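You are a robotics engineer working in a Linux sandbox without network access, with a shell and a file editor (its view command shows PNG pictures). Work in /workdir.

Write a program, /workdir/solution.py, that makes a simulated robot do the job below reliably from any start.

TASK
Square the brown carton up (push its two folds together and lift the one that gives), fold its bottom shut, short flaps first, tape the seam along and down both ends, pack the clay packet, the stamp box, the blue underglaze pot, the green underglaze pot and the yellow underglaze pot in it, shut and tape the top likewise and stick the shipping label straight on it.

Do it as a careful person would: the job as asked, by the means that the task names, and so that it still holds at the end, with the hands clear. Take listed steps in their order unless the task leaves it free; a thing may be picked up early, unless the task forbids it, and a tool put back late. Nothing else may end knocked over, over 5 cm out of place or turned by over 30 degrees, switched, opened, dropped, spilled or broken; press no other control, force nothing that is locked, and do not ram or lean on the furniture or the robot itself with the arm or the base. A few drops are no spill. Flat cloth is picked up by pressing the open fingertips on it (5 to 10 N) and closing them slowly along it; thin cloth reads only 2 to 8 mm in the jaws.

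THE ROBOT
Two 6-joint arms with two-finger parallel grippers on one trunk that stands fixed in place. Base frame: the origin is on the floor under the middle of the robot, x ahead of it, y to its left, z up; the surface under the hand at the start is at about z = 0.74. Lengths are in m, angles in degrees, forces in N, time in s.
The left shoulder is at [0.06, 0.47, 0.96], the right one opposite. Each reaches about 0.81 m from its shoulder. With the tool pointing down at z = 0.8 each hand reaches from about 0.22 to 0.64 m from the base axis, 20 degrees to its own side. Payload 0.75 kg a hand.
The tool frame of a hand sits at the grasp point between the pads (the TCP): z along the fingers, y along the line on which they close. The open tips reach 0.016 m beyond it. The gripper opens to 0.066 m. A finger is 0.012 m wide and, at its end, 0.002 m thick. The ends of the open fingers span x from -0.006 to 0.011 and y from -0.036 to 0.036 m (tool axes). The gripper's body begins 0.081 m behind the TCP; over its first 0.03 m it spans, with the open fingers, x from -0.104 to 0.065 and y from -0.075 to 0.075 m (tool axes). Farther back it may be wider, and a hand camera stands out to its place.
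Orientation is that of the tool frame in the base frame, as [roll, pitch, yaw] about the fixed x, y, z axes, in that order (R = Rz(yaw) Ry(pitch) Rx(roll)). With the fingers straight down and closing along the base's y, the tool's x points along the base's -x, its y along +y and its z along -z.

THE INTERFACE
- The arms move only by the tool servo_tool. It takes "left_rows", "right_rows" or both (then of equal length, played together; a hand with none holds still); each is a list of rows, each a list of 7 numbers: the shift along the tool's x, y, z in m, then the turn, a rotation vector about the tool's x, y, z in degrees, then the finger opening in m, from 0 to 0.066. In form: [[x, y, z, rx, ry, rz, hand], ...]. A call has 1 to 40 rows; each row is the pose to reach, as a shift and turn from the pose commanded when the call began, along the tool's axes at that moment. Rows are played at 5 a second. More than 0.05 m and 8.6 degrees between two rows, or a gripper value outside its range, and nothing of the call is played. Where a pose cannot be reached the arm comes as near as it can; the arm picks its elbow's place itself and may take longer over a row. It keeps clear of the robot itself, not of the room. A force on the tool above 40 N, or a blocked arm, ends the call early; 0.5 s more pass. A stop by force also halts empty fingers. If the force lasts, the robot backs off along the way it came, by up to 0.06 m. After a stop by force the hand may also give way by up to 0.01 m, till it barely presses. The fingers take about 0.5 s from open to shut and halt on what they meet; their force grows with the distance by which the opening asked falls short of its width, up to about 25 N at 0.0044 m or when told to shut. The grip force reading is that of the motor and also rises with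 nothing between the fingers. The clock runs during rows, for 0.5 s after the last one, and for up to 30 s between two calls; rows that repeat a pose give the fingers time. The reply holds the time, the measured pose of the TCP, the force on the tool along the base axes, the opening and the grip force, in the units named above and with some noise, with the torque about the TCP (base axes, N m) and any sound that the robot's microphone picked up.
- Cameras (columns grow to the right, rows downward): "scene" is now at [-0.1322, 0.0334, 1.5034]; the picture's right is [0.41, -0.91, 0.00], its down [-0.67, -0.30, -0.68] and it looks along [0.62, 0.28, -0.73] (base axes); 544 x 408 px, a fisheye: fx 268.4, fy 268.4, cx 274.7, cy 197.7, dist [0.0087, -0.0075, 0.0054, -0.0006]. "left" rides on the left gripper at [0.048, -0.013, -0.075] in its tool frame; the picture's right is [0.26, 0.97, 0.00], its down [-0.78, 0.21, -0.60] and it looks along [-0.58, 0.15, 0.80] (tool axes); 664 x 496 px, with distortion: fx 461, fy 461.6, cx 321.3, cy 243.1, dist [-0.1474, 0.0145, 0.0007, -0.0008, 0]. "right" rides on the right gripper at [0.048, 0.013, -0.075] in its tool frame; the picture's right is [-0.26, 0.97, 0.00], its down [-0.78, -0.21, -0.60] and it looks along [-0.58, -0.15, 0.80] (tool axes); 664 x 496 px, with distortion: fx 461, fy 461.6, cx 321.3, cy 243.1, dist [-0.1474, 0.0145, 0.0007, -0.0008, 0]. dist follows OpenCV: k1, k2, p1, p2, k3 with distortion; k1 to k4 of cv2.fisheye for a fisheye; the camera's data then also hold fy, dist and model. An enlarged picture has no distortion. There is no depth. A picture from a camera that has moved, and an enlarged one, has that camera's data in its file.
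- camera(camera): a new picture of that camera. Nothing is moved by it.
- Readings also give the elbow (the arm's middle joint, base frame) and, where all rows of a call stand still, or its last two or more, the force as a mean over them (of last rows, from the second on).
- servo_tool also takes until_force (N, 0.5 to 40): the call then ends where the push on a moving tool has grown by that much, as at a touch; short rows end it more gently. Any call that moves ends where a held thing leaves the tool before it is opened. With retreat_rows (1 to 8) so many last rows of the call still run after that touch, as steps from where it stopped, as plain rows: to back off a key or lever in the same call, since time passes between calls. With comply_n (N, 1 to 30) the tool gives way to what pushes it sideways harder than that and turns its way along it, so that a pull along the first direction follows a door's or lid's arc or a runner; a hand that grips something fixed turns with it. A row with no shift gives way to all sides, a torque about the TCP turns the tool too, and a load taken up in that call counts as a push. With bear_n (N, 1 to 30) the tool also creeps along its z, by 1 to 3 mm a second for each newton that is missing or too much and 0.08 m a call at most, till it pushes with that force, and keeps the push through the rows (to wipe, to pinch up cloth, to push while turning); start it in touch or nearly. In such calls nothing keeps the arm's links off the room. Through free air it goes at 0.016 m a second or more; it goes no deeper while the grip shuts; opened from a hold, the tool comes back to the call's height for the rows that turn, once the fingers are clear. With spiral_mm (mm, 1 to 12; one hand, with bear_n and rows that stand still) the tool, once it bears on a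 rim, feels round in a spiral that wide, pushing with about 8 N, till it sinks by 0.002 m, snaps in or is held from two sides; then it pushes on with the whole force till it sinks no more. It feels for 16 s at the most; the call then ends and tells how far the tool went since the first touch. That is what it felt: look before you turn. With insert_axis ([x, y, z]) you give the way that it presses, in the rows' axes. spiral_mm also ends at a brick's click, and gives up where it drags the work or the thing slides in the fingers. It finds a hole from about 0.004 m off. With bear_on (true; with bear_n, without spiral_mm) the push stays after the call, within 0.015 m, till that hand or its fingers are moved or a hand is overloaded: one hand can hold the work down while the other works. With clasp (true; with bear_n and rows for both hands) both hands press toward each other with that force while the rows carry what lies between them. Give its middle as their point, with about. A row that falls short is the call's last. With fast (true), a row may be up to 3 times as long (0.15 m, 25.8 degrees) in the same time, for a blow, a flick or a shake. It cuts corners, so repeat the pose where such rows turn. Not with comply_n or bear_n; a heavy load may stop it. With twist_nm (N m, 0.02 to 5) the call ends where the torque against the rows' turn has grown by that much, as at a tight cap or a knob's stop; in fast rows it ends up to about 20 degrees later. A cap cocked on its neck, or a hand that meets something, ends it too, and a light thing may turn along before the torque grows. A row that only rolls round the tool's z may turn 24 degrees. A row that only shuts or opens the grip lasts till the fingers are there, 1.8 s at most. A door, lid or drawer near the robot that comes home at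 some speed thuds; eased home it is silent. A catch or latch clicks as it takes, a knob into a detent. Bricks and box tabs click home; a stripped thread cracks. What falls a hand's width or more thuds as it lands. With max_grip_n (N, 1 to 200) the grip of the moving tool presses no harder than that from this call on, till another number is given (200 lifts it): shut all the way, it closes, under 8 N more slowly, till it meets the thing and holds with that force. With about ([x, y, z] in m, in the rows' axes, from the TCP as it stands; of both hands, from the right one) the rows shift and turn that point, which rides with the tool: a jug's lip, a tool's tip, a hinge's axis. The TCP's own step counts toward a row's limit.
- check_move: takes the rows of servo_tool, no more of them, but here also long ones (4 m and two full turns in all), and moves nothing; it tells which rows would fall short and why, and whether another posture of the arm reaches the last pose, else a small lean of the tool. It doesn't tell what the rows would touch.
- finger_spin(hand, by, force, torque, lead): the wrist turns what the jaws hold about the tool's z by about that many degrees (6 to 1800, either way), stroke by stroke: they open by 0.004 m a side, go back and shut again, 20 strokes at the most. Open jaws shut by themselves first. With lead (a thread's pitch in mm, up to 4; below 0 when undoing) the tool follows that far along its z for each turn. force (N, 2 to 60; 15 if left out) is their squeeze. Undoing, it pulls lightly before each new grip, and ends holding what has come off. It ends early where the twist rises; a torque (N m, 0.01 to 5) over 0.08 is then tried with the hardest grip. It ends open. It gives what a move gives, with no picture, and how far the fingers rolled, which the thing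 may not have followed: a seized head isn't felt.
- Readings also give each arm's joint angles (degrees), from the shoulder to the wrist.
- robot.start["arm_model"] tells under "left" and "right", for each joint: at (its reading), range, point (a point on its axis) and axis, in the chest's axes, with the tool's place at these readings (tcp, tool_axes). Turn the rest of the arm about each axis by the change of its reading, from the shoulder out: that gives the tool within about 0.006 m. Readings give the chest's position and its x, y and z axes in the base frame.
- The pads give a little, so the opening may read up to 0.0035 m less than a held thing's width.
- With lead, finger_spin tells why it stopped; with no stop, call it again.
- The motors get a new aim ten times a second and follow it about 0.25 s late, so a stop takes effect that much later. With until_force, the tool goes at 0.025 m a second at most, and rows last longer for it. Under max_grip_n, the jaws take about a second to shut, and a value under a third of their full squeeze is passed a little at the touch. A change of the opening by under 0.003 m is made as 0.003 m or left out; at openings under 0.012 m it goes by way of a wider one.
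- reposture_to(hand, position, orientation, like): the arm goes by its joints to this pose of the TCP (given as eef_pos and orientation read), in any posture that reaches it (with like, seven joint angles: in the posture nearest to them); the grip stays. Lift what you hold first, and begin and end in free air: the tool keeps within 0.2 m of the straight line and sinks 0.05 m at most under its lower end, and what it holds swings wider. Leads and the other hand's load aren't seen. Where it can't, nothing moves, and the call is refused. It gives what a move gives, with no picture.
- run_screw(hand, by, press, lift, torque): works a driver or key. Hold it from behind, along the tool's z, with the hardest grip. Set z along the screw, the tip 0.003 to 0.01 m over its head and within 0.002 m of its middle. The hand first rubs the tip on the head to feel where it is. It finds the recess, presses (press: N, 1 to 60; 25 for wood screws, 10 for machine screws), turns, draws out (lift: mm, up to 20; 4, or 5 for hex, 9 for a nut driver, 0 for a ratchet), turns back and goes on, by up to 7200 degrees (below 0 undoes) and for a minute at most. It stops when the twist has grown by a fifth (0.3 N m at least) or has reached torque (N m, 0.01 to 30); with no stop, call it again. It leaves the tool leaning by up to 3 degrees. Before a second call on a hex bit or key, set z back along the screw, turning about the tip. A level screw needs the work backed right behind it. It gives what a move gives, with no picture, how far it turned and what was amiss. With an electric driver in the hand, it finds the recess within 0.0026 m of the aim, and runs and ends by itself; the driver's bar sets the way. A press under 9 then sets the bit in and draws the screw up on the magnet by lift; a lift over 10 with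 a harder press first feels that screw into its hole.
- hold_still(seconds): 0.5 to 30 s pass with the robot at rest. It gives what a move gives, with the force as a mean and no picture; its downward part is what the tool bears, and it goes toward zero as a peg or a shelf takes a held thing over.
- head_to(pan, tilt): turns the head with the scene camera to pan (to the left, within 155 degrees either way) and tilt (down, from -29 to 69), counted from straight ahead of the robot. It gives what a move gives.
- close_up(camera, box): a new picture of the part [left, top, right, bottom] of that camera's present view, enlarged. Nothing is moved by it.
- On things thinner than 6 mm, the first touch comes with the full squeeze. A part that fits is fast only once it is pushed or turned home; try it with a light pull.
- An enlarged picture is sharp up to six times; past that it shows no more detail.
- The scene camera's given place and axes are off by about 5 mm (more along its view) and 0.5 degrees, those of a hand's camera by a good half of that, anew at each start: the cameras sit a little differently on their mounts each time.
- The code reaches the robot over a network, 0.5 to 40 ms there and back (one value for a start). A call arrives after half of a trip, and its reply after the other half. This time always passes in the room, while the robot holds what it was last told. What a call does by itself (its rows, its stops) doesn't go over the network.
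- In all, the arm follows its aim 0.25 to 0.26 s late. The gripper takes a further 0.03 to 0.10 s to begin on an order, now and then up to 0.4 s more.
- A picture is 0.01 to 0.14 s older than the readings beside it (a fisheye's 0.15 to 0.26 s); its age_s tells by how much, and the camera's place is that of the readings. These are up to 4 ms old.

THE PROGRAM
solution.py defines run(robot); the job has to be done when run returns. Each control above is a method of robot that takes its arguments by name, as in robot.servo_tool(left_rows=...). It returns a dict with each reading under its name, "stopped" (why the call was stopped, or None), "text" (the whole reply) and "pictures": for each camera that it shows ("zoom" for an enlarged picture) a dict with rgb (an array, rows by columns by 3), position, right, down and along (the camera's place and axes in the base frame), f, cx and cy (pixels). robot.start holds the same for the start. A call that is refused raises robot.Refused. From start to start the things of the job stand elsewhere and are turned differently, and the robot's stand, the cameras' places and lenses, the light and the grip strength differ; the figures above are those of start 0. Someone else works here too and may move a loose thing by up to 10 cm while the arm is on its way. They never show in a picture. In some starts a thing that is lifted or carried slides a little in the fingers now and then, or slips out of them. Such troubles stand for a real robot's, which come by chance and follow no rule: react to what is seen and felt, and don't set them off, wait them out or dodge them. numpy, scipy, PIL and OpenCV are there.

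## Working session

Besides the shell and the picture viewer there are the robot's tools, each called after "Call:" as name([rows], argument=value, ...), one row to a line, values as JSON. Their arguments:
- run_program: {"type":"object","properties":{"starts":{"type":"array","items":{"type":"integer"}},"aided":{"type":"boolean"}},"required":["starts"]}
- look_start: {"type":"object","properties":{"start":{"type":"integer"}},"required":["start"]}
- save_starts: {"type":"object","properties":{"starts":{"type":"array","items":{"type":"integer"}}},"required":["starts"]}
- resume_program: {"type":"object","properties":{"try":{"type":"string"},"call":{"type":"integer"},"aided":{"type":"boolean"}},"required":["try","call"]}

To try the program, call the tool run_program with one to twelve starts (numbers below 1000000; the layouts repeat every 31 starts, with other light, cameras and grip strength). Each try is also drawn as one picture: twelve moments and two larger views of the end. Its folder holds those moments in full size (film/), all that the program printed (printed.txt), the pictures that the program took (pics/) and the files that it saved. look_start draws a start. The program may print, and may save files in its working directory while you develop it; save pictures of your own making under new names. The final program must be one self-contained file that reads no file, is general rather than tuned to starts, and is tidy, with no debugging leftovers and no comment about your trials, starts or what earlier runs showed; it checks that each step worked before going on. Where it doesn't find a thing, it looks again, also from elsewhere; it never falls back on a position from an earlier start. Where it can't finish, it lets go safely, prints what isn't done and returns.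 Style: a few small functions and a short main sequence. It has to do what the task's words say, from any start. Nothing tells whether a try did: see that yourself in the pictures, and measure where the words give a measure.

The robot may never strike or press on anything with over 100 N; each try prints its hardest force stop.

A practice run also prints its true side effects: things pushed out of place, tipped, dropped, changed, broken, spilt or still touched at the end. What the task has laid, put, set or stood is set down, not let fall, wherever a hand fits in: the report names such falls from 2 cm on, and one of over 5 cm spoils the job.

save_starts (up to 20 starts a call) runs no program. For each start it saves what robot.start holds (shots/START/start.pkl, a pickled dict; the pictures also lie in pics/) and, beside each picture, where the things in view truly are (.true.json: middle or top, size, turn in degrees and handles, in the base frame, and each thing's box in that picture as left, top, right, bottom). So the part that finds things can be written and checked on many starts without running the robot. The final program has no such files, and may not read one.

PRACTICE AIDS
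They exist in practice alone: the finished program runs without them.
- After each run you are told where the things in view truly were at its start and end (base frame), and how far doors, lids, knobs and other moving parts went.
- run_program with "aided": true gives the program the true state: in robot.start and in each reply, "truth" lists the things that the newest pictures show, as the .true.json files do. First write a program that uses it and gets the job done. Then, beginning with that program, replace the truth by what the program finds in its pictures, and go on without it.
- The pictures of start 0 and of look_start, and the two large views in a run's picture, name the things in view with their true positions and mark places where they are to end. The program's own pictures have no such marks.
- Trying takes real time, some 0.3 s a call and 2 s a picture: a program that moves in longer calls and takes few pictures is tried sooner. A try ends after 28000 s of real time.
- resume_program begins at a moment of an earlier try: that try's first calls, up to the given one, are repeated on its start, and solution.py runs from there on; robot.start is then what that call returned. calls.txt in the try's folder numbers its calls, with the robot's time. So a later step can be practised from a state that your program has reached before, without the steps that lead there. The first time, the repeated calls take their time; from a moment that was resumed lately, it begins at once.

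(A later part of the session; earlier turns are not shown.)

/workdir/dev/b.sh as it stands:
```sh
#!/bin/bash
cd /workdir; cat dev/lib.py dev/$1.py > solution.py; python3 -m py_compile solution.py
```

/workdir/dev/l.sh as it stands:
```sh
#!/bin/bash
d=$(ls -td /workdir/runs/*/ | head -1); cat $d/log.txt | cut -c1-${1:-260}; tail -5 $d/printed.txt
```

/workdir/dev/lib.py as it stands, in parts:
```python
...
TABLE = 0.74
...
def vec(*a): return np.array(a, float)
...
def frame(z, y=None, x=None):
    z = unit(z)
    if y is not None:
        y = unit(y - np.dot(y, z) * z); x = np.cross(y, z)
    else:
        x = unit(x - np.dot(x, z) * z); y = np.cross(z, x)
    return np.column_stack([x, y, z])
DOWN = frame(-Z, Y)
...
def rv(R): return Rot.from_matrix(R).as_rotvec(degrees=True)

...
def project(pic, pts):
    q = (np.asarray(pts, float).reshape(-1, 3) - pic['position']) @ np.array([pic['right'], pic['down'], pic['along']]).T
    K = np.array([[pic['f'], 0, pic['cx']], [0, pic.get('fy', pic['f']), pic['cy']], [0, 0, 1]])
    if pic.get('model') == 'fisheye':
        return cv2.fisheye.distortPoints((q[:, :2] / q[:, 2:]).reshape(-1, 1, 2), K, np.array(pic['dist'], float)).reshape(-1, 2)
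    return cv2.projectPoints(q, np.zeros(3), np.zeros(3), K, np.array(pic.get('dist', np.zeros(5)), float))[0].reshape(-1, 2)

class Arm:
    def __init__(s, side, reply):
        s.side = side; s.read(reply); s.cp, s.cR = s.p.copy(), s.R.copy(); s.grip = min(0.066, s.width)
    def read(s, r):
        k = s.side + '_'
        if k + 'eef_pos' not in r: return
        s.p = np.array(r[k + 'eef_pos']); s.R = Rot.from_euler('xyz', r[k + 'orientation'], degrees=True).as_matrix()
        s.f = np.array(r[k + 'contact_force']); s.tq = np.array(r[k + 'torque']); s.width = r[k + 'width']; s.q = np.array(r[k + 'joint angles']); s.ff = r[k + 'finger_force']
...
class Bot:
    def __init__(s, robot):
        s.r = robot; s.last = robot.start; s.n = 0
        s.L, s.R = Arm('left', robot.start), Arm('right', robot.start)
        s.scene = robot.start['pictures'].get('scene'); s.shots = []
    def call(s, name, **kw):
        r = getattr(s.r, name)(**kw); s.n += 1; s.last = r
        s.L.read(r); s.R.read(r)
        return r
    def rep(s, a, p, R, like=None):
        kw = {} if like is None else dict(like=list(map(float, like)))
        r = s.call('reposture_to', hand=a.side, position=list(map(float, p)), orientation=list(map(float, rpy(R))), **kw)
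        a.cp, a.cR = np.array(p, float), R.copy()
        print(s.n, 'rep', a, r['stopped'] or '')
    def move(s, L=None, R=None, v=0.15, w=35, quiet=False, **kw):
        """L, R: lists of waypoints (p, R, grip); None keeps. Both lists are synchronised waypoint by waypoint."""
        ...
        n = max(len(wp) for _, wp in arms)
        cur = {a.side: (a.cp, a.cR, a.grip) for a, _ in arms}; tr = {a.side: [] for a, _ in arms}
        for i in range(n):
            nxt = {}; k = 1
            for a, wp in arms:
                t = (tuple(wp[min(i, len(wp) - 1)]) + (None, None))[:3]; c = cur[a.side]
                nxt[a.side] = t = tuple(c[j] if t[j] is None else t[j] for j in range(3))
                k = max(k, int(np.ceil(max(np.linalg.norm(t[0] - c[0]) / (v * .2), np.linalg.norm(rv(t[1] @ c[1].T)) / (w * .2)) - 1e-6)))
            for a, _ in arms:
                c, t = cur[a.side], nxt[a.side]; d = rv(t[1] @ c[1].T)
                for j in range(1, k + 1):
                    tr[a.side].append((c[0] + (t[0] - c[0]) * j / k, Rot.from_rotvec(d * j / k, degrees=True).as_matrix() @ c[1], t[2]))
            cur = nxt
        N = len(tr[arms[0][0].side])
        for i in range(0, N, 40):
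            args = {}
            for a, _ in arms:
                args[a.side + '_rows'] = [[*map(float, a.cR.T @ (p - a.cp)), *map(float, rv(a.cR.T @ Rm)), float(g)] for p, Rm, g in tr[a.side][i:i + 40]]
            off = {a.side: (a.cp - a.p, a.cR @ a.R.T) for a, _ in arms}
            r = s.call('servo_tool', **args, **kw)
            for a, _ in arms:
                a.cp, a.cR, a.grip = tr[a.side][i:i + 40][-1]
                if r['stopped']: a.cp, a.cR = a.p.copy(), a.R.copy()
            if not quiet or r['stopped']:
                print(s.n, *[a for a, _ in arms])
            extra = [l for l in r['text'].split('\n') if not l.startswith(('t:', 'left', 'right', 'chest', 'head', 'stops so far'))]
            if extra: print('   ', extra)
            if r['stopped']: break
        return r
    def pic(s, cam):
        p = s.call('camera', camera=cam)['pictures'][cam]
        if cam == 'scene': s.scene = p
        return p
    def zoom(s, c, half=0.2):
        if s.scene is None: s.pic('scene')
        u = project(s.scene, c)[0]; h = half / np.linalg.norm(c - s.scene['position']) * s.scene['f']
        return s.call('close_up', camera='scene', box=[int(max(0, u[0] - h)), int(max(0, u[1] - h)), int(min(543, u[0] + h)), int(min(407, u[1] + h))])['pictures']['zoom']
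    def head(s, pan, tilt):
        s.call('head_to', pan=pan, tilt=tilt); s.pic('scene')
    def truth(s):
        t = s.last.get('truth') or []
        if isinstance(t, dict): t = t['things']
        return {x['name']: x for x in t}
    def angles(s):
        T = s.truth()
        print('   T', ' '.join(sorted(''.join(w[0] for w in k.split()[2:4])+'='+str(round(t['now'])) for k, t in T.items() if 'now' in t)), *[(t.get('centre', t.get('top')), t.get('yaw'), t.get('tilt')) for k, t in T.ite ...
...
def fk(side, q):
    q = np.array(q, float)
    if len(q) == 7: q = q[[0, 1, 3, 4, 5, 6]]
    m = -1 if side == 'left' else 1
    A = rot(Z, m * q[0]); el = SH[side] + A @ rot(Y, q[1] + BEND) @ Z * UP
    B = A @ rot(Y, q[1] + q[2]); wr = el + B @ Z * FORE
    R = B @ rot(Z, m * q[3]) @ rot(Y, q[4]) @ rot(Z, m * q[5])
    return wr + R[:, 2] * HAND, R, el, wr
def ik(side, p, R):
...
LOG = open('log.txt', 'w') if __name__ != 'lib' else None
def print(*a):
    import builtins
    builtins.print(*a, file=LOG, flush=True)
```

Call:
run_program(starts=[22], aided=true)

```text
start 22: the program ran to its end; ended at 23 s after 20 calls; force stops 1, the hardest at 40 N; side effects: carton is still touched; carton right is still touched; carton left is still touched; picture: runs/008_start22/film.png
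truly, at the start (base frame, m): brown carton middle [0.429, -0.042, 0.742], turned -90.0 degrees; clay packet middle [0.393, 0.279, 0.759], turned 7.0 degrees; brown carton inside top [0.38, -0.042, 0.818], turned -90.0 degrees; stamp box middle [0.492, 0.137, 0.756], turned -51.0 degrees; blue underglaze pot middle [0.34, 0.128, 0.763], turned -78.0 degrees; green underglaze pot middle [0.501, 0.263, 0.763], turned 10.0 degrees; yellow underglaze pot middle [0.318, 0.215, 0.763], turned 116.0 degrees; shipping label middle [0.613, 0.182, 0.815], turned -79.0 degrees; brown carton left bottom flap middle [0.339, -0.007, 0.748], turned to 0.0 degrees (shut 90.0, open 0.0); brown carton front bottom flap middle [0.335, -0.042, 0.742], turned to 0.0 degrees (shut 90.0, open 0.0); label feeder middle [0.639, 0.186, 0.777], turned -79.0 degrees; brown carton left wall middle [0.429, -0.007, 0.748], turned to 2.0 degrees (shut 90.0, open 0.0); brown carton back bottom flap middle [0.335, -0.192, 0.751], turned to 0.0 degrees (shut 90.0, open 0.0); brown carton left top flap middle [0.519, -0.007, 0.748], turned to 0.0 degrees (shut 90.0, open 0.0); brown carton back wall middle [0.429, -0.192, 0.751], turned to 178.0 degrees (shut 90.0, open 0.0); middle mould piece middle [0.5, 0.579, 0.779], turned -85.0 degrees
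truly, at the end (base frame, m): brown carton middle [0.493, -0.056, 0.749], turned -95.0 degrees; clay packet middle [0.393, 0.279, 0.759], turned 7.0 degrees; brown carton inside top [0.444, -0.046, 0.826], turned -95.0 degrees; stamp box middle [0.438, 0.19, 0.756], turned -57.0 degrees; blue underglaze pot middle [0.34, 0.128, 0.763], turned -78.0 degrees; green underglaze pot middle [0.501, 0.263, 0.763], turned 10.0 degrees; yellow underglaze pot middle [0.318, 0.215, 0.763], turned 116.0 degrees; shipping label middle [0.613, 0.182, 0.815], turned -79.0 degrees; brown carton left wall middle [0.496, -0.02, 0.756], turned to 4.2 degrees (shut 90.0, open 0.0); brown carton right wall middle [0.476, -0.239, 0.766], turned to 4.2 degrees (shut 90.0, open 0.0); brown carton left bottom flap middle [0.406, -0.012, 0.756], turned to 0.0 degrees (shut 90.0, open 0.0); brown carton back wall middle [0.479, -0.203, 0.773], turned to 175.8 degrees (shut 90.0, open 0.0); brown carton right bottom flap middle [0.386, -0.231, 0.766], turned to -0.0 degrees (shut 90.0, open 0.0); brown carton left top flap middle [0.585, -0.028, 0.756], turned to -0.8 degrees (shut 90.0, open 0.0); brown carton front bottom flap middle [0.399, -0.047, 0.749], turned to 0.1 degrees (shut 90.0, open 0.0); brown carton back bottom flap middle [0.386, -0.195, 0.774], turned to 0.0 degrees (shut 90.0, open 0.0)
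truly, parts that move: brown carton left bottom flap turns from 90 (shut) to 0 (open) degrees: 0 at the start, 0 to 0 on the way, 0 at the end; brown carton front bottom flap turns from 90 (shut) to 0 (open) degrees: 0 at the start, 0 to 0.1 on the way, 0.1 at the end; brown carton left wall turns from 90 (shut) to 0 (open) degrees: 2 at the start, 2 to 4.3 on the way, 4.2 at the end; brown carton back bottom flap turns from 90 (shut) to 0 (open) degrees: 0 at the start, 0 to 0 on the way, 0 at the end; brown carton left top flap turns from 90 (shut) to 0 (open) degrees: 0 at the start, -0.8 to 0 on the way, -0.8 at the end; brown carton back wall turns from 90 (shut) to 0 (open) degrees: 178 at the start, 175.7 to 178 on the way, 175.8 at the end; brown carton front top flap turns from 90 (shut) to 0 (open) degrees: 0 at the start, 0 to 1.3 on the way, 1.3 at the end; brown carton back top flap turns from 90 (shut) to 0 (open) degrees: 0 at the start, 0 to 0 on the way, 0 at the end
```

```bash
cd /workdir; dev/m.py - 3 500; dev/l.sh
```

```text
/workdir/runs/008_start22 6
3 rep L p425,107,929 e-4,6,-11 r2,1,0 f-5,4,0 w65.9 q36,24,85,26,58,25 | 
4 rep R p427,-334,930 e-2,0,-10 r-1,2,0 f4,1,-1 w65.9 q7,10,108,31,64,-7 | 
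5 L p428,102,781 e-1,3,-3 r0,1,0 f1,0,2 w0.0 q37,39,92,37,38,10 | R p426,-335,782 e-3,2,-2 r0,0,0 f1,0,2 w0.0 q7,27,116,43,43,-27 |
6 L p427,102,761 e-2,3,-5 r0,1,0 f0,0,2 w0.0 q37,42,92,39,36,7 | R p424,-336,762 e-5,1,-3 r0,1,0 f-1,1,2 w0.0 q6,30,116,45,41,-30 |
7 L p426,78,757 e-4,7,-9 r1,1,0 f-5,5,2 w0.0 q39,44,88,37,37,12 | R p423,-307,760 e-6,-4,-5 r0,1,0 f-3,-1,2 w0.0 q11,31,115,47,39,-27 |
10 L p432,75,757 e3,4,-9 r1,1,1 f-7,13,7 w0.0 q39,45,85,35,38,14 | R p427,-307,759 e-2,-3,-6 r-1,1,-1 f-5,-8,4 w0.0 q11,31,115,46,38,-26 |
   T bb=0 bt=0 bw=178 fb=0 lb=0 lt=0 lw=2 rb=0 ([0.434, -0.042, 0.742], -91.0, 0) ([0.384, -0.042, 0.819], -91.0, None)
elbow: [0.2631, -0.4301, 1.185]
left joints allow a turn about the tool's z of: [190.0, -160.0]
right joints allow a turn about the tool's z of: [200.0, -150.0]
chest position: [-0.0002, 0.0, 0.9599]
chest axes: [[1.0, 0.0, 0.0002], [0.0, 1.0, 0.0], [-0.0002, 0.0, 1.0]]
head pan, tilt: [-10.0, 50.0]
11 L p439,74,757 e10,3,-9 r2,1,2 f-11,19,12 w0.0 q39,46,83,34,39,16 | R p432,-308,759 e3,-5,-7 r-1,1,-2 f-6,-16,8 w0.0 q11,32,114,46,38,-25 |
   T bb=0 bt=0 bw=178 fb=0 lb=0 lt=0 lw=2 rb=0 ([0.44, -0.044, 0.742], -91.0, 0) ([0.391, -0.043, 0.819], -91.0, None)

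12 L p448,72,757 e19,2,-9 r2,1,2 f-14,28,17 w0.0 q39,47,81,32,40,19 | R p439,-309,758 e10,-6,-7 r-2,0,-4 f-6,-23,6 w0.0 q11,32,113,46,37,-22 |
   T bb=0 bt=0 bw=178 fb=0 lb=0 lt=0 lw=2 rb=0 ([0.449, -0.045, 0.742], -92.0, 0) ([0.399, -0.044, 0.819], -92.0, None)

13 L p450,72,757 e0,0,0 r0,0,0 f4,-1,3 w0.0 q38,48,80,32,41,18 | R p440,-309,759 e0,0,0 r0,0,0 f0,-1,2 w0.0 q11,32,113,46,37,-22 |
    ['stopped in row 3 (left hand): the force on the tool passed its limit at 40 N (the readings are from after the stop); the commanded pose is now the measured one']
   T bb=0 bt=0 bw=178 fb=0 lb=0 lt=0 lw=2 rb=0 ([0.451, -0.045, 0.742], -92.0, 0) ([0.401, -0.044, 0.819], -92.0, None)

15 L p465,68,757 e15,-3,0 r1,0,2 f-9,20,7 w0.0 q38,50,75,28,43,24 | R p446,-313,765 e6,-5,-14 r-2,1,-3 f-2,-14,-4 w0.0 q11,31,112,42,37,-15 |
   T bb=0 bt=0 bw=177 fb=0 lb=0 lt=0 lw=3 rb=0 ([0.463, -0.05, 0.743], -93.0, 1) ([0.414, -0.046, 0.82], -93.0, None)
16 L p484,66,757 e0,0,0 r0,0,0 f3,-1,0 w0.0 q38,52,69,25,46,28 | R p458,-316,782 e0,0,0 r0,0,0 f0,-1,1 w0.0 q11,29,111,38,38,-9 |
    ['stopped in row 5 (right hand): the arm was blocked; the commanded pose is now the measured one']
   T bb=0 bt=0 bw=176 fb=0 lb=0 lt=0 lw=4 rb=0 ([0.48, -0.053, 0.747], -94.0, 3) ([0.431, -0.046, 0.824], -94.0, None)
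17 L p499,64,757 e15,-2,0 r1,0,2 f-9,17,4 w0.0 q38,55,63,22,48,32 | R p465,-318,787 e7,-2,-15 r-1,1,-3 f-1,-13,-3 w0.0 q11,29,109,35,39,-2 |
   T bb=0 bt=0 bw=176 fb=0 lb=0 lt=-1 lw=4 rb=0 ([0.493, -0.056, 0.749], -95.0, 4) ([0.444, -0.046, 0.826], -95.0, None)
```

View /workdir/tmp/m.png

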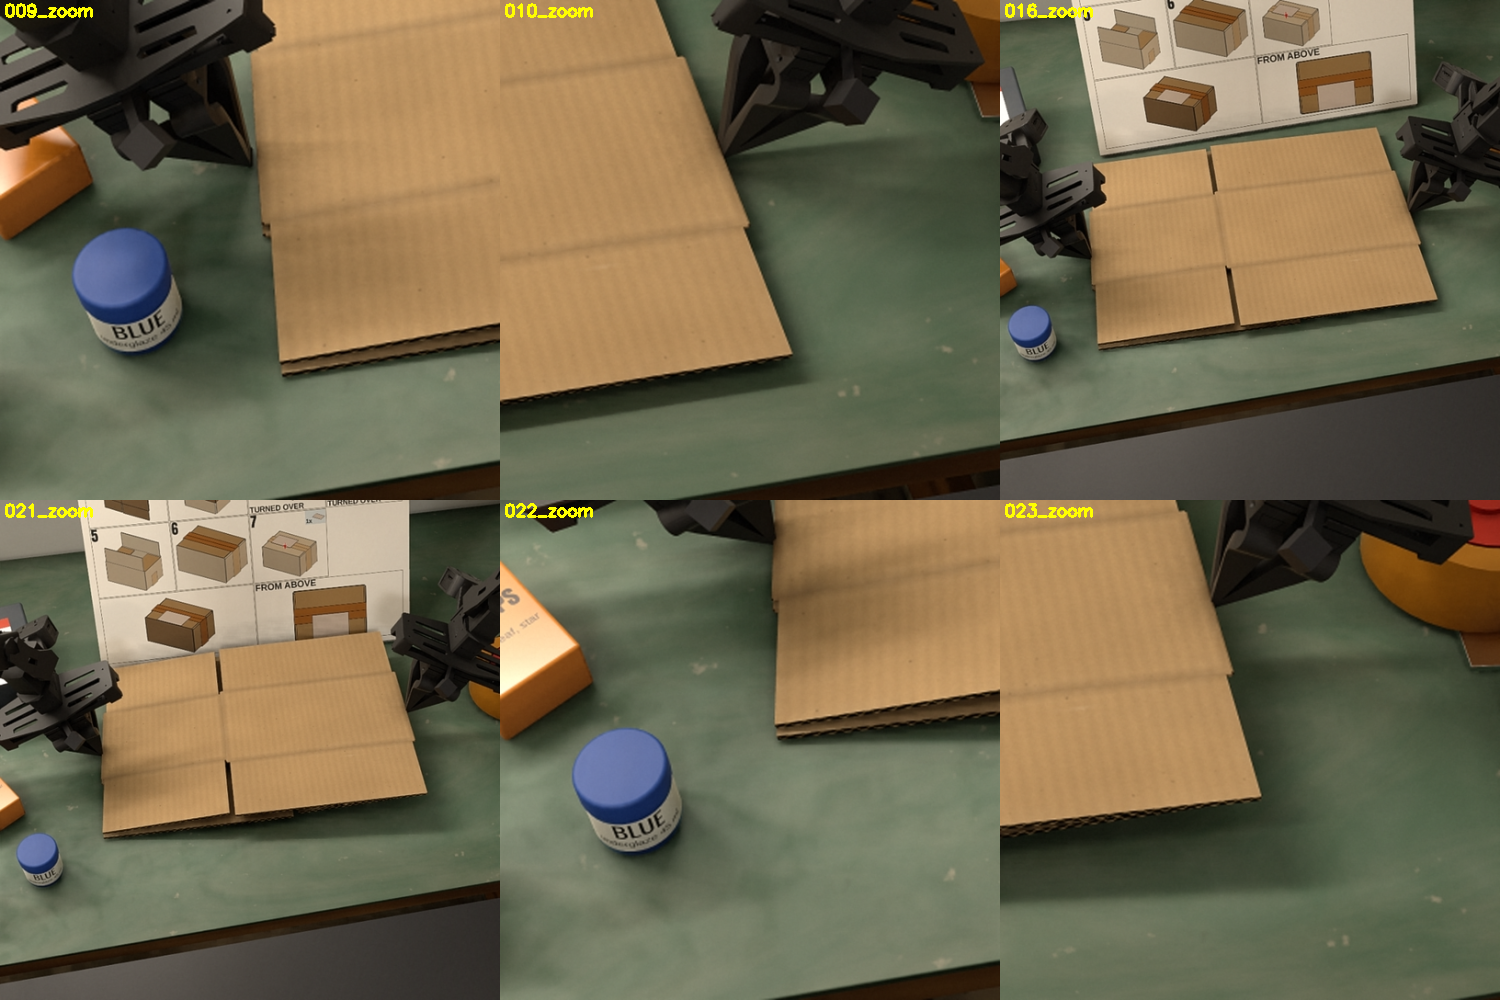

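```bash
cd /workdir; python3 - <<'EOF'
s=open('dev/lib.py').read()
s=s.replace("""            if not quiet or r['stopped']:""","""            for a, _ in arms:
                if not r['stopped'] and 'bear_n' not in kw: DATA.write(json.dumps([a.side, a.cp.tolist(), a.cR.tolist(), a.q.tolist(), a.f.tolist(), a.tq.tolist()]) + '\\n'); DATA.flush()
            if not quiet or r['stopped']:""")
s=s.replace("def print(*a):","DATA = open('data.txt', 'w') if __name__ != 'lib' else None\ndef print(*a):")
open('dev/lib.py','w').write(s)
EOF
cat > dev/e2.py <<'EOF'
def run(robot):
    b=Bot(robot); b.head(-10,50)
    C=vec(0.429,-0.042,TABLE); u=-Y   # u: left fold -> right fold
    A=C-u*0.113; B=C+u*0.262
    e=np.radians(70); RL=frame(u*np.cos(e)-Z*np.sin(e),x=-Z)
    e=np.radians(48); RR=frame(-u*np.cos(e)-Z*np.sin(e),x=-Z)
    tip=lambda p,R,g=0.04:(p-R[:,2]*0.016-R[:,0]*0.006,R,g)
    b.rep(b.L,A+vec(0,.03,.2),RL); b.rep(b.R,B+vec(0,-.03,.2),RR)
    b.move(L=tip(A-u*.02+Z*.03,RL),R=tip(B+u*.03+Z*.03,RR))
    b.move(L=tip(A-u*.012+Z*.012,RL),R=tip(B+u*.03+Z*.012,RR),v=.03)
    b.move(L=tip(A-u*.012+Z*.006,RL),R=tip(B+u*.03+Z*.006,RR),v=.03)
    b.move(L=tip(A-u*.012+Z*.002,RL),R=tip(B+u*.0+Z*.006,RR),v=.03)
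    b.zoom(A-X*.02,.07); b.zoom(B-X*.02,.07)
    x0=b.R.p[0]
    for k in range(4):
        b.move(L=(b.L.cp+u*.006-X*.002,),R=(b.R.cp-u*.011+X*(x0-b.R.p[0]),),v=.03); b.angles()
    b.zoom(A-X*.02,.07); b.zoom(B-X*.02,.07)
    for k in range(5):
        b.move(R=(b.R.cp+Z*.008+X*(x0-b.R.p[0]),),v=.02); b.angles()
    b.zoom(C+u*.075+Z*.05,.27)
    b.zoom(B-X*.02+Z*.04,.07)
EOF
dev/b.sh e2
```

```text
(no output)
```

Call:
run_program(starts=[22], aided=true)

```text
start 22: the program ran to its end; ended at 21 s after 23 calls; force stops 0; side effects: carton is still touched; carton right is still touched; carton back is still touched; carton left is still touched; set stamps is still touched; picture: runs/009_start22/film.png
truly, at the start (base frame, m): brown carton middle [0.429, -0.042, 0.742], turned -90.0 degrees; clay packet middle [0.393, 0.279, 0.759], turned 7.0 degrees; brown carton inside top [0.38, -0.042, 0.818], turned -90.0 degrees; stamp box middle [0.492, 0.137, 0.756], turned -51.0 degrees; blue underglaze pot middle [0.34, 0.128, 0.763], turned -78.0 degrees; green underglaze pot middle [0.501, 0.263, 0.763], turned 10.0 degrees; yellow underglaze pot middle [0.318, 0.215, 0.763], turned 116.0 degrees; shipping label middle [0.613, 0.182, 0.815], turned -79.0 degrees; brown carton left bottom flap middle [0.339, -0.007, 0.748], turned to 0.0 degrees (shut 90.0, open 0.0); brown carton front bottom flap middle [0.335, -0.042, 0.742], turned to 0.0 degrees (shut 90.0, open 0.0); label feeder middle [0.639, 0.186, 0.777], turned -79.0 degrees; brown carton left wall middle [0.429, -0.007, 0.748], turned to 2.0 degrees (shut 90.0, open 0.0); brown carton back bottom flap middle [0.335, -0.192, 0.751], turned to 0.0 degrees (shut 90.0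, open 0.0); brown carton left top flap middle [0.519, -0.007, 0.748], turned to 0.0 degrees (shut 90.0, open 0.0); brown carton back wall middle [0.429, -0.192, 0.751], turned to 178.0 degrees (shut 90.0, open 0.0); middle mould piece middle [0.5, 0.579, 0.779], turned -85.0 degrees
truly, at the end (base frame, m): brown carton middle [0.443, -0.032, 0.742], turned -92.0 degrees; clay packet middle [0.393, 0.279, 0.759], turned 7.0 degrees; brown carton inside top [0.393, -0.03, 0.819], turned -92.0 degrees; stamp box middle [0.495, 0.139, 0.756], turned -49.0 degrees; blue underglaze pot middle [0.34, 0.128, 0.763], turned -78.0 degrees; green underglaze pot middle [0.501, 0.263, 0.763], turned 10.0 degrees; yellow underglaze pot middle [0.318, 0.215, 0.763], turned 116.0 degrees; shipping label middle [0.613, 0.182, 0.815], turned -79.0 degrees; brown carton left wall middle [0.444, 0.005, 0.761], turned to 11.7 degrees (shut 90.0, open 0.0); brown carton right wall middle [0.435, -0.216, 0.757], turned to 11.7 degrees (shut 90.0, open 0.0); brown carton left bottom flap middle [0.355, 0.008, 0.761], turned to 0.0 degrees (shut 90.0, open 0.0); brown carton back wall middle [0.437, -0.179, 0.776], turned to 168.3 degrees (shut 90.0, open 0.0); brown carton left top flap middle [0.534, 0.001, 0.761], turned to 0.0 degrees (shut 90.0, open 0.0); brown carton right top flap middle [0.525, -0.22, 0.757], turned to -0.0 degrees (shut 90.0, open 0.0); brown carton right bottom flap middle [0.345, -0.212, 0.757], turned to -0.0 degrees (shut 90.0, open 0.0); brown carton front bottom flap middle [0.349, -0.029, 0.742], turned to 0.0 degrees (shut 90.0, open 0.0)
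truly, parts that move: brown carton left bottom flap turns from 90 (shut) to 0 (open) degrees: 0 at the start, 0 to 0 on the way, 0 at the end; brown carton front bottom flap turns from 90 (shut) to 0 (open) degrees: 0 at the start, 0 to 0 on the way, 0 at the end; brown carton left wall turns from 90 (shut) to 0 (open) degrees: 2 at the start, 2 to 11.7 on the way, 11.7 at the end; brown carton back bottom flap turns from 90 (shut) to 0 (open) degrees: 0 at the start, 0 to 0 on the way, 0 at the end; brown carton left top flap turns from 90 (shut) to 0 (open) degrees: 0 at the start, 0 to 0 on the way, 0 at the end; brown carton back wall turns from 90 (shut) to 0 (open) degrees: 178 at the start, 168.3 to 178 on the way, 168.3 at the end; brown carton front top flap turns from 90 (shut) to 0 (open) degrees: 0 at the start, 0 to 0.1 on the way, 0.1 at the end; brown carton back top flap turns from 90 (shut) to 0 (open) degrees: 0 at the start, 0 to 0 on the way, 0 at the end
```

```bash
cd /workdir; dev/m.py - 3 450; dev/l.sh
```

```text
/workdir/runs/009_start22 6
3 rep L p426,106,930 e-3,5,-10 r1,1,0 f-5,4,-1 w65.9 q39,27,79,17,64,-56 | 
4 rep R p426,-333,930 e-3,1,-10 r-1,2,0 f5,1,0 w65.9 q1,12,111,46,67,-111 | 
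5 L p429,94,783 e0,3,-4 r1,1,1 f0,0,1 w40.1 q40,41,86,22,44,-64 | R p425,-338,783 e-4,2,-3 r0,1,0 f-1,0,2 w40.1 q0,31,116,58,52,-136 |
6 L p425,91,760 e-4,8,-9 r1,1,0 f-4,6,4 w40.1 q41,44,85,22,42,-64 | R p422,-339,764 e-7,1,-4 r0,1,0 f-3,0,3 w40.1 q0,34,116,60,50,-139 |
7 L p425,90,760 e-4,8,-3 r1,1,0 f-7,9,11 w40.5 q40,44,85,22,42,-65 | R p422,-339,760 e-7,1,-2 r0,1,0 f-6,-2,9 w40.5 q0,35,116,61,50,-140 |
8 L p426,90,760 e-3,7,1 r1,1,0 f-10,13,19 w41.2 q40,44,85,23,42,-65 | R p430,-324,760 e1,-14,-2 r0,0,-2 f-3,-7,8 w40.1 q2,35,116,64,48,-139 |
11 L p426,90,760 e-1,13,1 r1,1,0 f-14,18,23 w41.6 q40,44,84,23,42,-65 | R p432,-322,759 e3,-22,-3 r0,1,-2 f-6,-13,14 w40.5 q2,35,116,64,48,-138 |
   T bt=0 bw=178 fb=0 lb=0 lt=0 lw=2 rb=0 ([0.429, -0.042, 0.742], -90.0, 0) ([0.38, -0.042, 0.818], -90.0, None)
12 L p430,89,760 e5,18,1 r1,1,1 f-3,14,14 w40.1 q40,44,84,22,42,-64 | R p427,-295,760 e0,-7,-2 r0,0,-1 f-1,-8,12 w39.9 q6,35,116,66,46,-138 |
   T bt=0 bw=178 fb=0 ft=0 lb=0 lt=0 lw=2 rb=0 ([0.432, -0.029, 0.743], -92.0, 0) ([0.383, -0.028, 0.819], -92.0, None)
13 L p439,85,760 e16,21,1 r1,0,2 f-4,14,16 w39.7 q40,45,82,22,42,-63 | R p434,-299,760 e4,-22,-2 r0,0,-2 f-4,-13,8 w40.1 q6,35,115,66,46,-137 |
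   T bb=0 bt=0 bw=178 fb=0 lb=0 lt=0 lw=2 rb=0 ([0.443, -0.033, 0.743], -91.0, 1) ([0.393, -0.032, 0.82], -91.0, None)
14 L p442,86,760 e21,27,1 r1,0,2 f-4,19,18 w39.7 q40,45,82,21,42,-62 | R p438,-300,759 e12,-33,-3 r-1,0,-4 f-1,-17,12 w40.1 q6,35,115,67,45,-136 |
   T bb=0 bt=0 bw=178 fb=0 lb=0 lt=0 lw=2 rb=0 ([0.446, -0.032, 0.743], -91.0, 1) ([0.396, -0.032, 0.82], -91.0, None)
17 R p430,-299,759 e12,-33,-11 r-1,0,-4 f5,-17,0 w39.5 q6,34,117,68,44,-136 |
   T bb=0 bt=0 bw=178 fb=0 lb=0 lt=0 lw=2 rb=0 ([0.443, -0.033, 0.742], -92.0, 0) ([0.393, -0.031, 0.819], -92.0, None)
18 R p426,-299,762 e9,-32,-16 r-2,1,-4 f4,-15,-4 w39.7 q7,34,117,67,44,-136 |
   T bb=0 bt=0 bw=177 fb=0 lb=0 lt=0 lw=3 rb=0 ([0.442, -0.033, 0.742], -93.0, 0) ([0.392, -0.031, 0.819], -93.0, None)
19 R p425,-299,768 e4,-32,-18 r-2,1,-4 f-1,-16,-4 w39.9 q7,33,117,65,45,-133 |
   T bb=0 bt=0 bw=175 fb=0 lb=0 lt=0 lw=5 rb=0 ([0.441, -0.033, 0.742], -93.0, 0) ([0.392, -0.031, 0.819], -93.0, None)
20 R p428,-298,776 e3,-31,-18 r-2,1,-3 f-2,-15,-3 w39.7 q7,32,116,63,46,-131 |
   T bb=0 bt=0 bw=171 fb=0 lb=0 lt=0 lw=9 rb=0 ([0.443, -0.033, 0.742], -92.0, 0) ([0.393, -0.031, 0.819], -92.0, None)
21 R p430,-296,784 e3,-30,-18 r-2,1,-3 f-2,-14,-3 w40.1 q7,31,116,62,46,-130 |
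   T bb=0 bt=0 bw=168 fb=0 lb=0 lt=0 lw=12 rb=0 ([0.443, -0.032, 0.742], -92.0, 0) ([0.393, -0.03, 0.819], -92.0, None)
```

View /workdir/tmp/m.png

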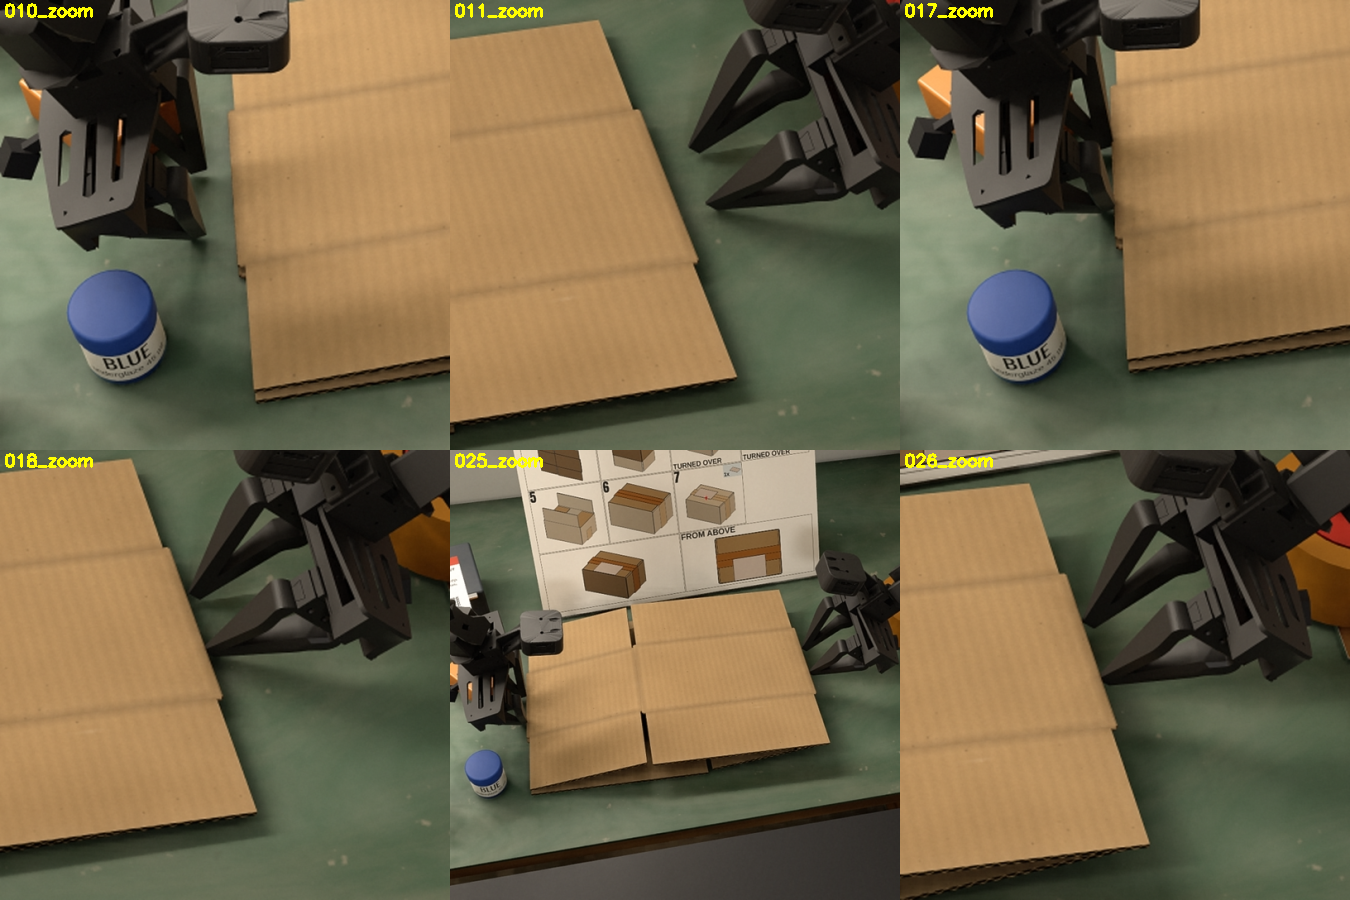

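```bash
cd /workdir; python3 - <<'EOF'
s=open('dev/lib.py').read()
s=s.replace("""        s.scene = robot.start['pictures'].get('scene'); s.shots = []
""","""        s.scene = robot.start['pictures'].get('scene'); s.shots = []
        if RESUME:
            s.n = RESUME['n']
            for a in (s.L, s.R): a.cp, a.cR, a.grip = np.array(RESUME[a.side][0]), np.array(RESUME[a.side][1]), RESUME[a.side][2]
            if 'left_eef_pos' not in robot.start: s.call('hold_still', seconds=0.5)
    def save(s):
        STATE.write(json.dumps(dict(n=s.n, **{a.side: [a.cp.tolist(), a.cR.tolist(), a.grip] for a in (s.L, s.R)})) + '\\n'); STATE.flush()
""")
s=s.replace("r = getattr(s.r, name)(**kw); s.n += 1; s.last = r","s.save(); s.n += 1; r = getattr(s.r, name)(**kw); s.last = r")
s=s.replace("s.side = side; s.read(reply); s.cp, s.cR = s.p.copy(), s.R.copy(); s.grip = min(0.066, s.width)","s.side = side; s.read(reply)\n        if not RESUME: s.cp, s.cR = s.p.copy(), s.R.copy(); s.grip = min(0.066, s.width)")
s=s.replace("def print(*a):","STATE = open('state.txt', 'w') if __name__ != 'lib' else None\nRESUME = None\ndef print(*a):")
s=s.replace("""            if r['stopped']: break
        return r""","""            if r['stopped']: break
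        s.save()
        return r""")
open('dev/lib.py','w').write(s)
EOF
cat > dev/b.sh <<'EOF'
#!/bin/bash
# b.sh NAME [RUN CALL]
cd /workdir; cat dev/lib.py dev/$1.py > solution.py
if [ -n "$2" ]; then python3 - "$2" "$3" <<'PY'
import sys,glob,json
d=glob.glob(f'/workdir/runs/{sys.argv[1]}*')[0]
st=[json.loads(l) for l in open(d+'/state.txt')]
st=[x for x in st if x['n']==int(sys.argv[2])][-1]
open('/workdir/solution.py','a').write(f'\nRESUME = {st!r}\n'); print(d)
PY
fi
python3 -m py_compile solution.py
EOF
python3 - <<'EOF'
import json
D=[json.loads(l) for l in open('/workdir/runs/009_start22/data.txt')]
L=[d for d in D if d[0]=='left'][-1]; R=[d for d in D if d[0]=='right'][-1]
open('/workdir/runs/009_start22/state.txt','w').write(json.dumps(dict(n=21,left=[L[1],L[2],.04],right=[R[1],R[2],.04]))+'\n')
EOF
cat > dev/e3.py <<'EOF'
def run(robot):
    b=Bot(robot); b.pic('scene')
    u=-Y; C=vec(0.443,-0.032,TABLE)
    pos=lambda th:(u*np.cos(np.radians(th))+Z*np.sin(np.radians(th)))*.15
    c0=b.R.cp-pos(12); x0=b.R.p[0]
    for th,rel in ((20,.003),(30,.008),(45,.013),(60,.016),(75,.018),(90,.02),(100,.02)):
        c0[0]+=(x0-b.R.p[0])*.7
        b.move(R=(c0+pos(th)+u*rel,),v=.04); b.angles()
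        if th in (45,90,100): b.zoom(C+u*.03+Z*.07,.25)
    b.move(R=(b.R.cp+u*.1+Z*.02,),v=.04); b.angles()
    b.call('hold_still',seconds=5); b.angles()
    b.zoom(C+u*.03+Z*.07,.25)
EOF
dev/b.sh e3 009 21
```

```text
/workdir/runs/009_start22
```

Call:
resume_program(try="runs/009_start22", call=21, aided=true)

```text
start 22: the program ran to its end; ended at 42 s after 14 calls; force stops 0; side effects: none; picture: runs/010_start22/film.png
truly, at the start (base frame, m): brown carton middle [0.429, -0.042, 0.742], turned -90.0 degrees; clay packet middle [0.393, 0.279, 0.759], turned 7.0 degrees; brown carton inside top [0.38, -0.042, 0.818], turned -90.0 degrees; stamp box middle [0.492, 0.137, 0.756], turned -51.0 degrees; blue underglaze pot middle [0.34, 0.128, 0.763], turned -78.0 degrees; green underglaze pot middle [0.501, 0.263, 0.763], turned 10.0 degrees; yellow underglaze pot middle [0.318, 0.215, 0.763], turned 116.0 degrees; shipping label middle [0.613, 0.182, 0.815], turned -79.0 degrees; brown carton left bottom flap middle [0.339, -0.007, 0.748], turned to 0.0 degrees (shut 90.0, open 0.0); brown carton front bottom flap middle [0.335, -0.042, 0.742], turned to 0.0 degrees (shut 90.0, open 0.0); label feeder middle [0.639, 0.186, 0.777], turned -79.0 degrees; brown carton left wall middle [0.429, -0.007, 0.748], turned to 2.0 degrees (shut 90.0, open 0.0); brown carton back bottom flap middle [0.335, -0.192, 0.751], turned to 0.0 degrees (shut 90.0, open 0.0); brown carton left top flap middle [0.519, -0.007, 0.748], turned to 0.0 degrees (shut 90.0, open 0.0); brown carton back wall middle [0.429, -0.192, 0.751], turned to 178.0 degrees (shut 90.0, open 0.0); middle mould piece middle [0.5, 0.579, 0.779], turned -85.0 degrees
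truly, at the end (base frame, m): brown carton middle [0.475, -0.005, 0.742], turned -92.0 degrees; clay packet middle [0.393, 0.279, 0.759], turned 7.0 degrees; brown carton inside top [0.425, -0.004, 0.818], turned -92.0 degrees; stamp box middle [0.52, 0.175, 0.756], turned -41.0 degrees; blue underglaze pot middle [0.34, 0.13, 0.763], turned -76.0 degrees; green underglaze pot middle [0.501, 0.263, 0.763], turned 10.0 degrees; yellow underglaze pot middle [0.318, 0.215, 0.763], turned 116.0 degrees; shipping label middle [0.613, 0.182, 0.815], turned -79.0 degrees; brown carton left wall middle [0.476, 0.036, 0.774], turned to 21.9 degrees (shut 90.0, open 0.0); brown carton left bottom flap middle [0.386, 0.039, 0.773], turned to 0.1 degrees (shut 90.0, open 0.0); brown carton left top flap middle [0.566, 0.033, 0.774], turned to 0.0 degrees (shut 90.0, open 0.0); brown carton front bottom flap middle [0.381, -0.002, 0.742], turned to 0.2 degrees (shut 90.0, open 0.0); brown carton front top flap middle [0.569, -0.009, 0.742], turned to 0.3 degrees (shut 90.0, open 0.0); label feeder middle [0.639, 0.186, 0.777], turned -79.0 degrees; brown carton right wall middle [0.469, -0.186, 0.77], turned to 21.9 degrees (shut 90.0, open 0.0); brown carton back wall middle [0.47, -0.144, 0.802], turned to 158.1 degrees (shut 90.0, open 0.0)
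truly, parts that move: brown carton left bottom flap turns from 90 (shut) to 0 (open) degrees: 0 at the start, 0 to 0.1 on the way, 0.1 at the end; brown carton front bottom flap turns from 90 (shut) to 0 (open) degrees: 0 at the start, 0 to 0.2 on the way, 0.2 at the end; brown carton left wall turns from 90 (shut) to 0 (open) degrees: 2 at the start, 2 to 64.6 on the way, 21.9 at the end; brown carton back bottom flap turns from 90 (shut) to 0 (open) degrees: 0 at the start, 0 to 0 on the way, 0 at the end; brown carton left top flap turns from 90 (shut) to 0 (open) degrees: 0 at the start, 0 to 0 on the way, 0 at the end; brown carton back wall turns from 90 (shut) to 0 (open) degrees: 178 at the start, 115.4 to 178 on the way, 158.1 at the end; brown carton front top flap turns from 90 (shut) to 0 (open) degrees: 0 at the start, 0 to 0.3 on the way, 0.3 at the end; brown carton back top flap turns from 90 (shut) to 0 (open) degrees: 0 at the start, 0 to 0 on the way, 0 at the end
```

```bash
cd /workdir; dev/m.py - 4 450; dev/l.sh; tail -3 $(ls -td runs/*/|head -1)/calls.txt
```

```text
/workdir/runs/010_start22 4
23 R p430,-291,806 e3,-27,-16 r-1,1,-3 f-1,-12,-2 w39.9 q8,28,116,60,48,-126 |
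   T bb=0 bt=0 bw=159 fb=0 lb=0 lt=0 lw=21 rb=0 ([0.443, -0.033, 0.742], -92.0, 0) ([0.394, -0.031, 0.819], -92.0, None)
24 R p430,-278,832 e3,-21,-13 r-1,1,-2 f0,-9,0 w39.7 q9,24,115,58,50,-121 |
   T bb=0 bt=0 bw=148 fb=0 lb=0 lt=0 lw=32 rb=0 ([0.443, -0.033, 0.742], -92.0, 0) ([0.393, -0.032, 0.819], -92.0, None)
25 R p428,-253,864 e2,-14,-13 r-1,1,-2 f0,-6,0 w40.1 q13,20,113,55,51,-113 |
   T bb=0 bt=0 bw=131 fb=0 lb=0 lt=0 lw=49 rb=0 ([0.443, -0.034, 0.742], -92.0, 0) ([0.393, -0.033, 0.819], -92.0, None)
27 R p427,-220,886 e-1,-10,-15 r-1,2,-1 f0,-4,-1 w40.1 q18,19,110,54,52,-106 |
   T bw=115 fb=0 lb=0 lt=0 lw=65 rb=0 rt=0 rw=65 ([0.443, -0.035, 0.743], -92.0, 0) ([0.393, -0.033, 0.819], -92.0, None)
28 R p446,-217,899 e17,-40,-17 r-2,1,-4 f-3,-19,0 w39.7 q18,19,106,50,51,-99 |
   T bw=116 fb=0 lb=0 lt=0 lw=64 rb=0 rt=0 rw=64 ([0.446, -0.035, 0.747], -91.0, 3) ([0.396, -0.03, 0.824], -91.0, None)
29 R p458,-216,904 e0,0,0 r0,0,0 f2,-1,2 w40.1 q18,19,105,49,49,-96 |
    ['stopped in row 5 (right hand): the arm was blocked (hand on something outside); the commanded pose is now the measured one']
   T bw=117 fb=0 lb=0 lt=0 lw=63 rb=0 rt=0 rw=63 ([0.45, -0.034, 0.749], -90.0, 4) ([0.4, -0.029, 0.826], -90.0, None)
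31 R p448,-188,902 e0,0,0 r0,0,0 f2,-1,1 w39.9 q25,17,107,46,41,-84 |
    ['stopped in row 15 (right hand): the arm was blocked (hand on something outside); the commanded pose is now the measured one']
   T bb=0 bw=119 lb=0 lt=0 lw=61 rb=0 rt=0 rw=61 ([0.475, -0.002, 0.749], -92.0, 4) ([0.425, 0.004, 0.826], -92.0, None)
33 R p448,-285,918 e1,3,-3 r0,1,0 f5,2,-2 w40.1 q11,11,112,46,50,-95 |
   T bw=158 fb=0 ft=0 lb=0 lt=0 lw=22 rw=22 ([0.475, -0.005, 0.742], -92.0, 0) ([0.425, -0.004, 0.818], -92.0, None)
   T bw=158 fb=0 ft=0 lb=0 lt=0 lw=22 rw=22 ([0.475, -0.005, 0.742], -92.0, 0) ([0.425, -0.004, 0.818], -92.0, None)
33 36.3 s servo_tool
34 41.8 s hold_still
35 41.9 s close_up
```

View /workdir/tmp/m.png

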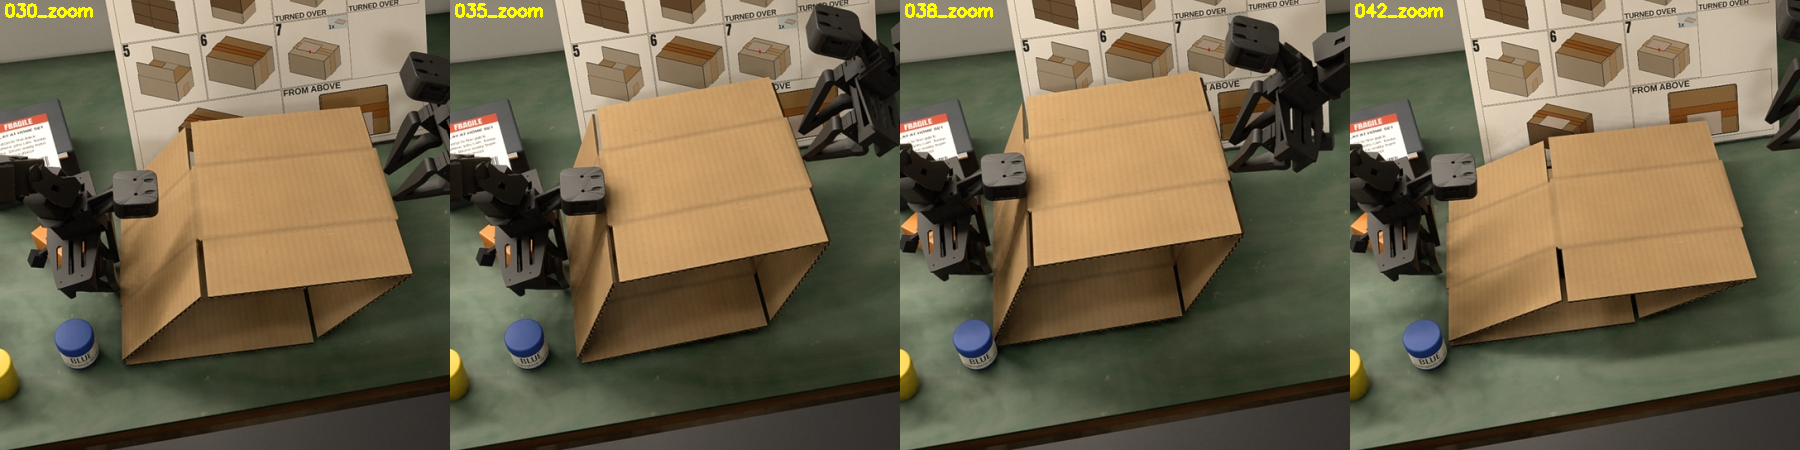

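```bash
cd /workdir
cat > tmp/fit.py <<'EOF'
import sys,glob; sys.path.insert(0,'/workdir/dev')
from lib import *
import builtins; print=builtins.print
def jac(side,q):
    p,R,_,_=fk(side,q); J=np.zeros((6,6))
    for i in range(6):
        d=np.array(q,float); d[i]+=.01; p2,R2,_,_=fk(side,d); J[:3,i]=(p2-p)/np.radians(.01); J[3:,i]=rv(R2@R.T)/.01
    return J
rows=[]
for f in glob.glob('/workdir/runs/*/data.txt'):
    for l in open(f):
        side,cp,cR,q,F,T=json.loads(l); q=np.array(q)[[0,1,3,4,5,6]]
        s=ik(side,np.array(cp),np.array(cR))
        if not s: continue
        qc=min(s,key=lambda x:np.abs(x-q).sum()); tau=jac(side,q).T@np.r_[F,T]
        rows.append((side,np.radians(q-qc),tau,q))
for side in('left','right'):
  D=np.array([r[1] for r in rows if r[0]==side]);T=np.array([r[2] for r in rows if r[0]==side])
  for j in range(6):
    A=np.c_[T[:,j],np.ones(len(T))]; c=np.linalg.lstsq(A,D[:,j],rcond=None)[0]
    print(side,j,'k %.1f off %.2f deg res %.2f deg  tau range %.2f %.2f'%(1/c[0],np.degrees(c[1]),np.degrees((A@c-D[:,j]).std()),T[:,j].min(),T[:,j].max()))
EOF
python3 tmp/fit.py
```

```text
left 0 k 97.7 off -0.06 deg res 0.29 deg  tau range -5.57 -0.04
left 1 k 308.5 off 0.40 deg res 0.17 deg  tau range -6.97 -0.33
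left 2 k 160.7 off 0.49 deg res 0.26 deg  tau range -0.49 2.76
left 3 k 111.9 off -0.39 deg res 0.12 deg  tau range -1.38 0.08
left 4 k 206.8 off 0.17 deg res 0.40 deg  tau range -0.04 4.10
left 5 k 8.6 off 0.30 deg res 0.20 deg  tau range -0.10 0.05
right 0 k 72.4 off 0.02 deg res 0.36 deg  tau range -6.79 0.40
right 1 k 180.4 off 1.01 deg res 0.33 deg  tau range -4.00 2.11
right 2 k 159.5 off 0.42 deg res 0.16 deg  tau range -1.25 2.89
right 3 k 101.2 off 0.05 deg res 0.21 deg  tau range -2.48 0.33
right 4 k 148.4 off -0.29 deg res 0.26 deg  tau range -2.83 1.54
right 5 k 16.1 off -0.21 deg res 0.14 deg  tau range -0.25 0.11
```

```bash
cd /workdir; cat >> dev/lib.py <<'EOF'
def topview(pic, c, half, z, res=0.0005):
    n = int(2 * half / res); g = (np.arange(n) - n / 2 + .5) * res
    P = np.stack(np.broadcast_arrays(c[0] - g[:, None], c[1] - g[None, :], z), -1)
    u = project(pic, P.reshape(-1, 3)).reshape(n, n, 2).astype(np.float32)
    return cv2.remap(pic['rgb'], u[..., 0], u[..., 1], cv2.INTER_CUBIC)
def loadpic(f):
    p = json.load(open(f[:-4] + '.json')); p['rgb'] = cv2.imread(f)[..., ::-1].copy()
    for k in ('position', 'right', 'down', 'along'): p[k] = np.array(p[k])
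    return p
EOF
cat > dev/e4.py <<'EOF'
def run(robot):
    b=Bot(robot); b.head(-25,48)
    b.rep(b.L,vec(.3,.47,1.05),DOWN); b.rep(b.R,vec(.28,-.47,1.08),DOWN)
    b.pic('scene'); 
    G=vec(0.53,-0.43,0.77)
    b.zoom(G,.2); print(b.truth().get('red tape gun'))
    b.zoom(G+X*.11,.085); b.zoom(G,.085)
    b.rep(b.R,vec(.5,-.42,1.0),DOWN); b.pic('right'); print(b.truth().get('red tape gun'))
    b.rep(b.R,vec(.61,-.42,.92),DOWN); b.pic('right'); print(b.truth().get('red tape gun'))
EOF
dev/b.sh e4
```

```text
(no output)
```

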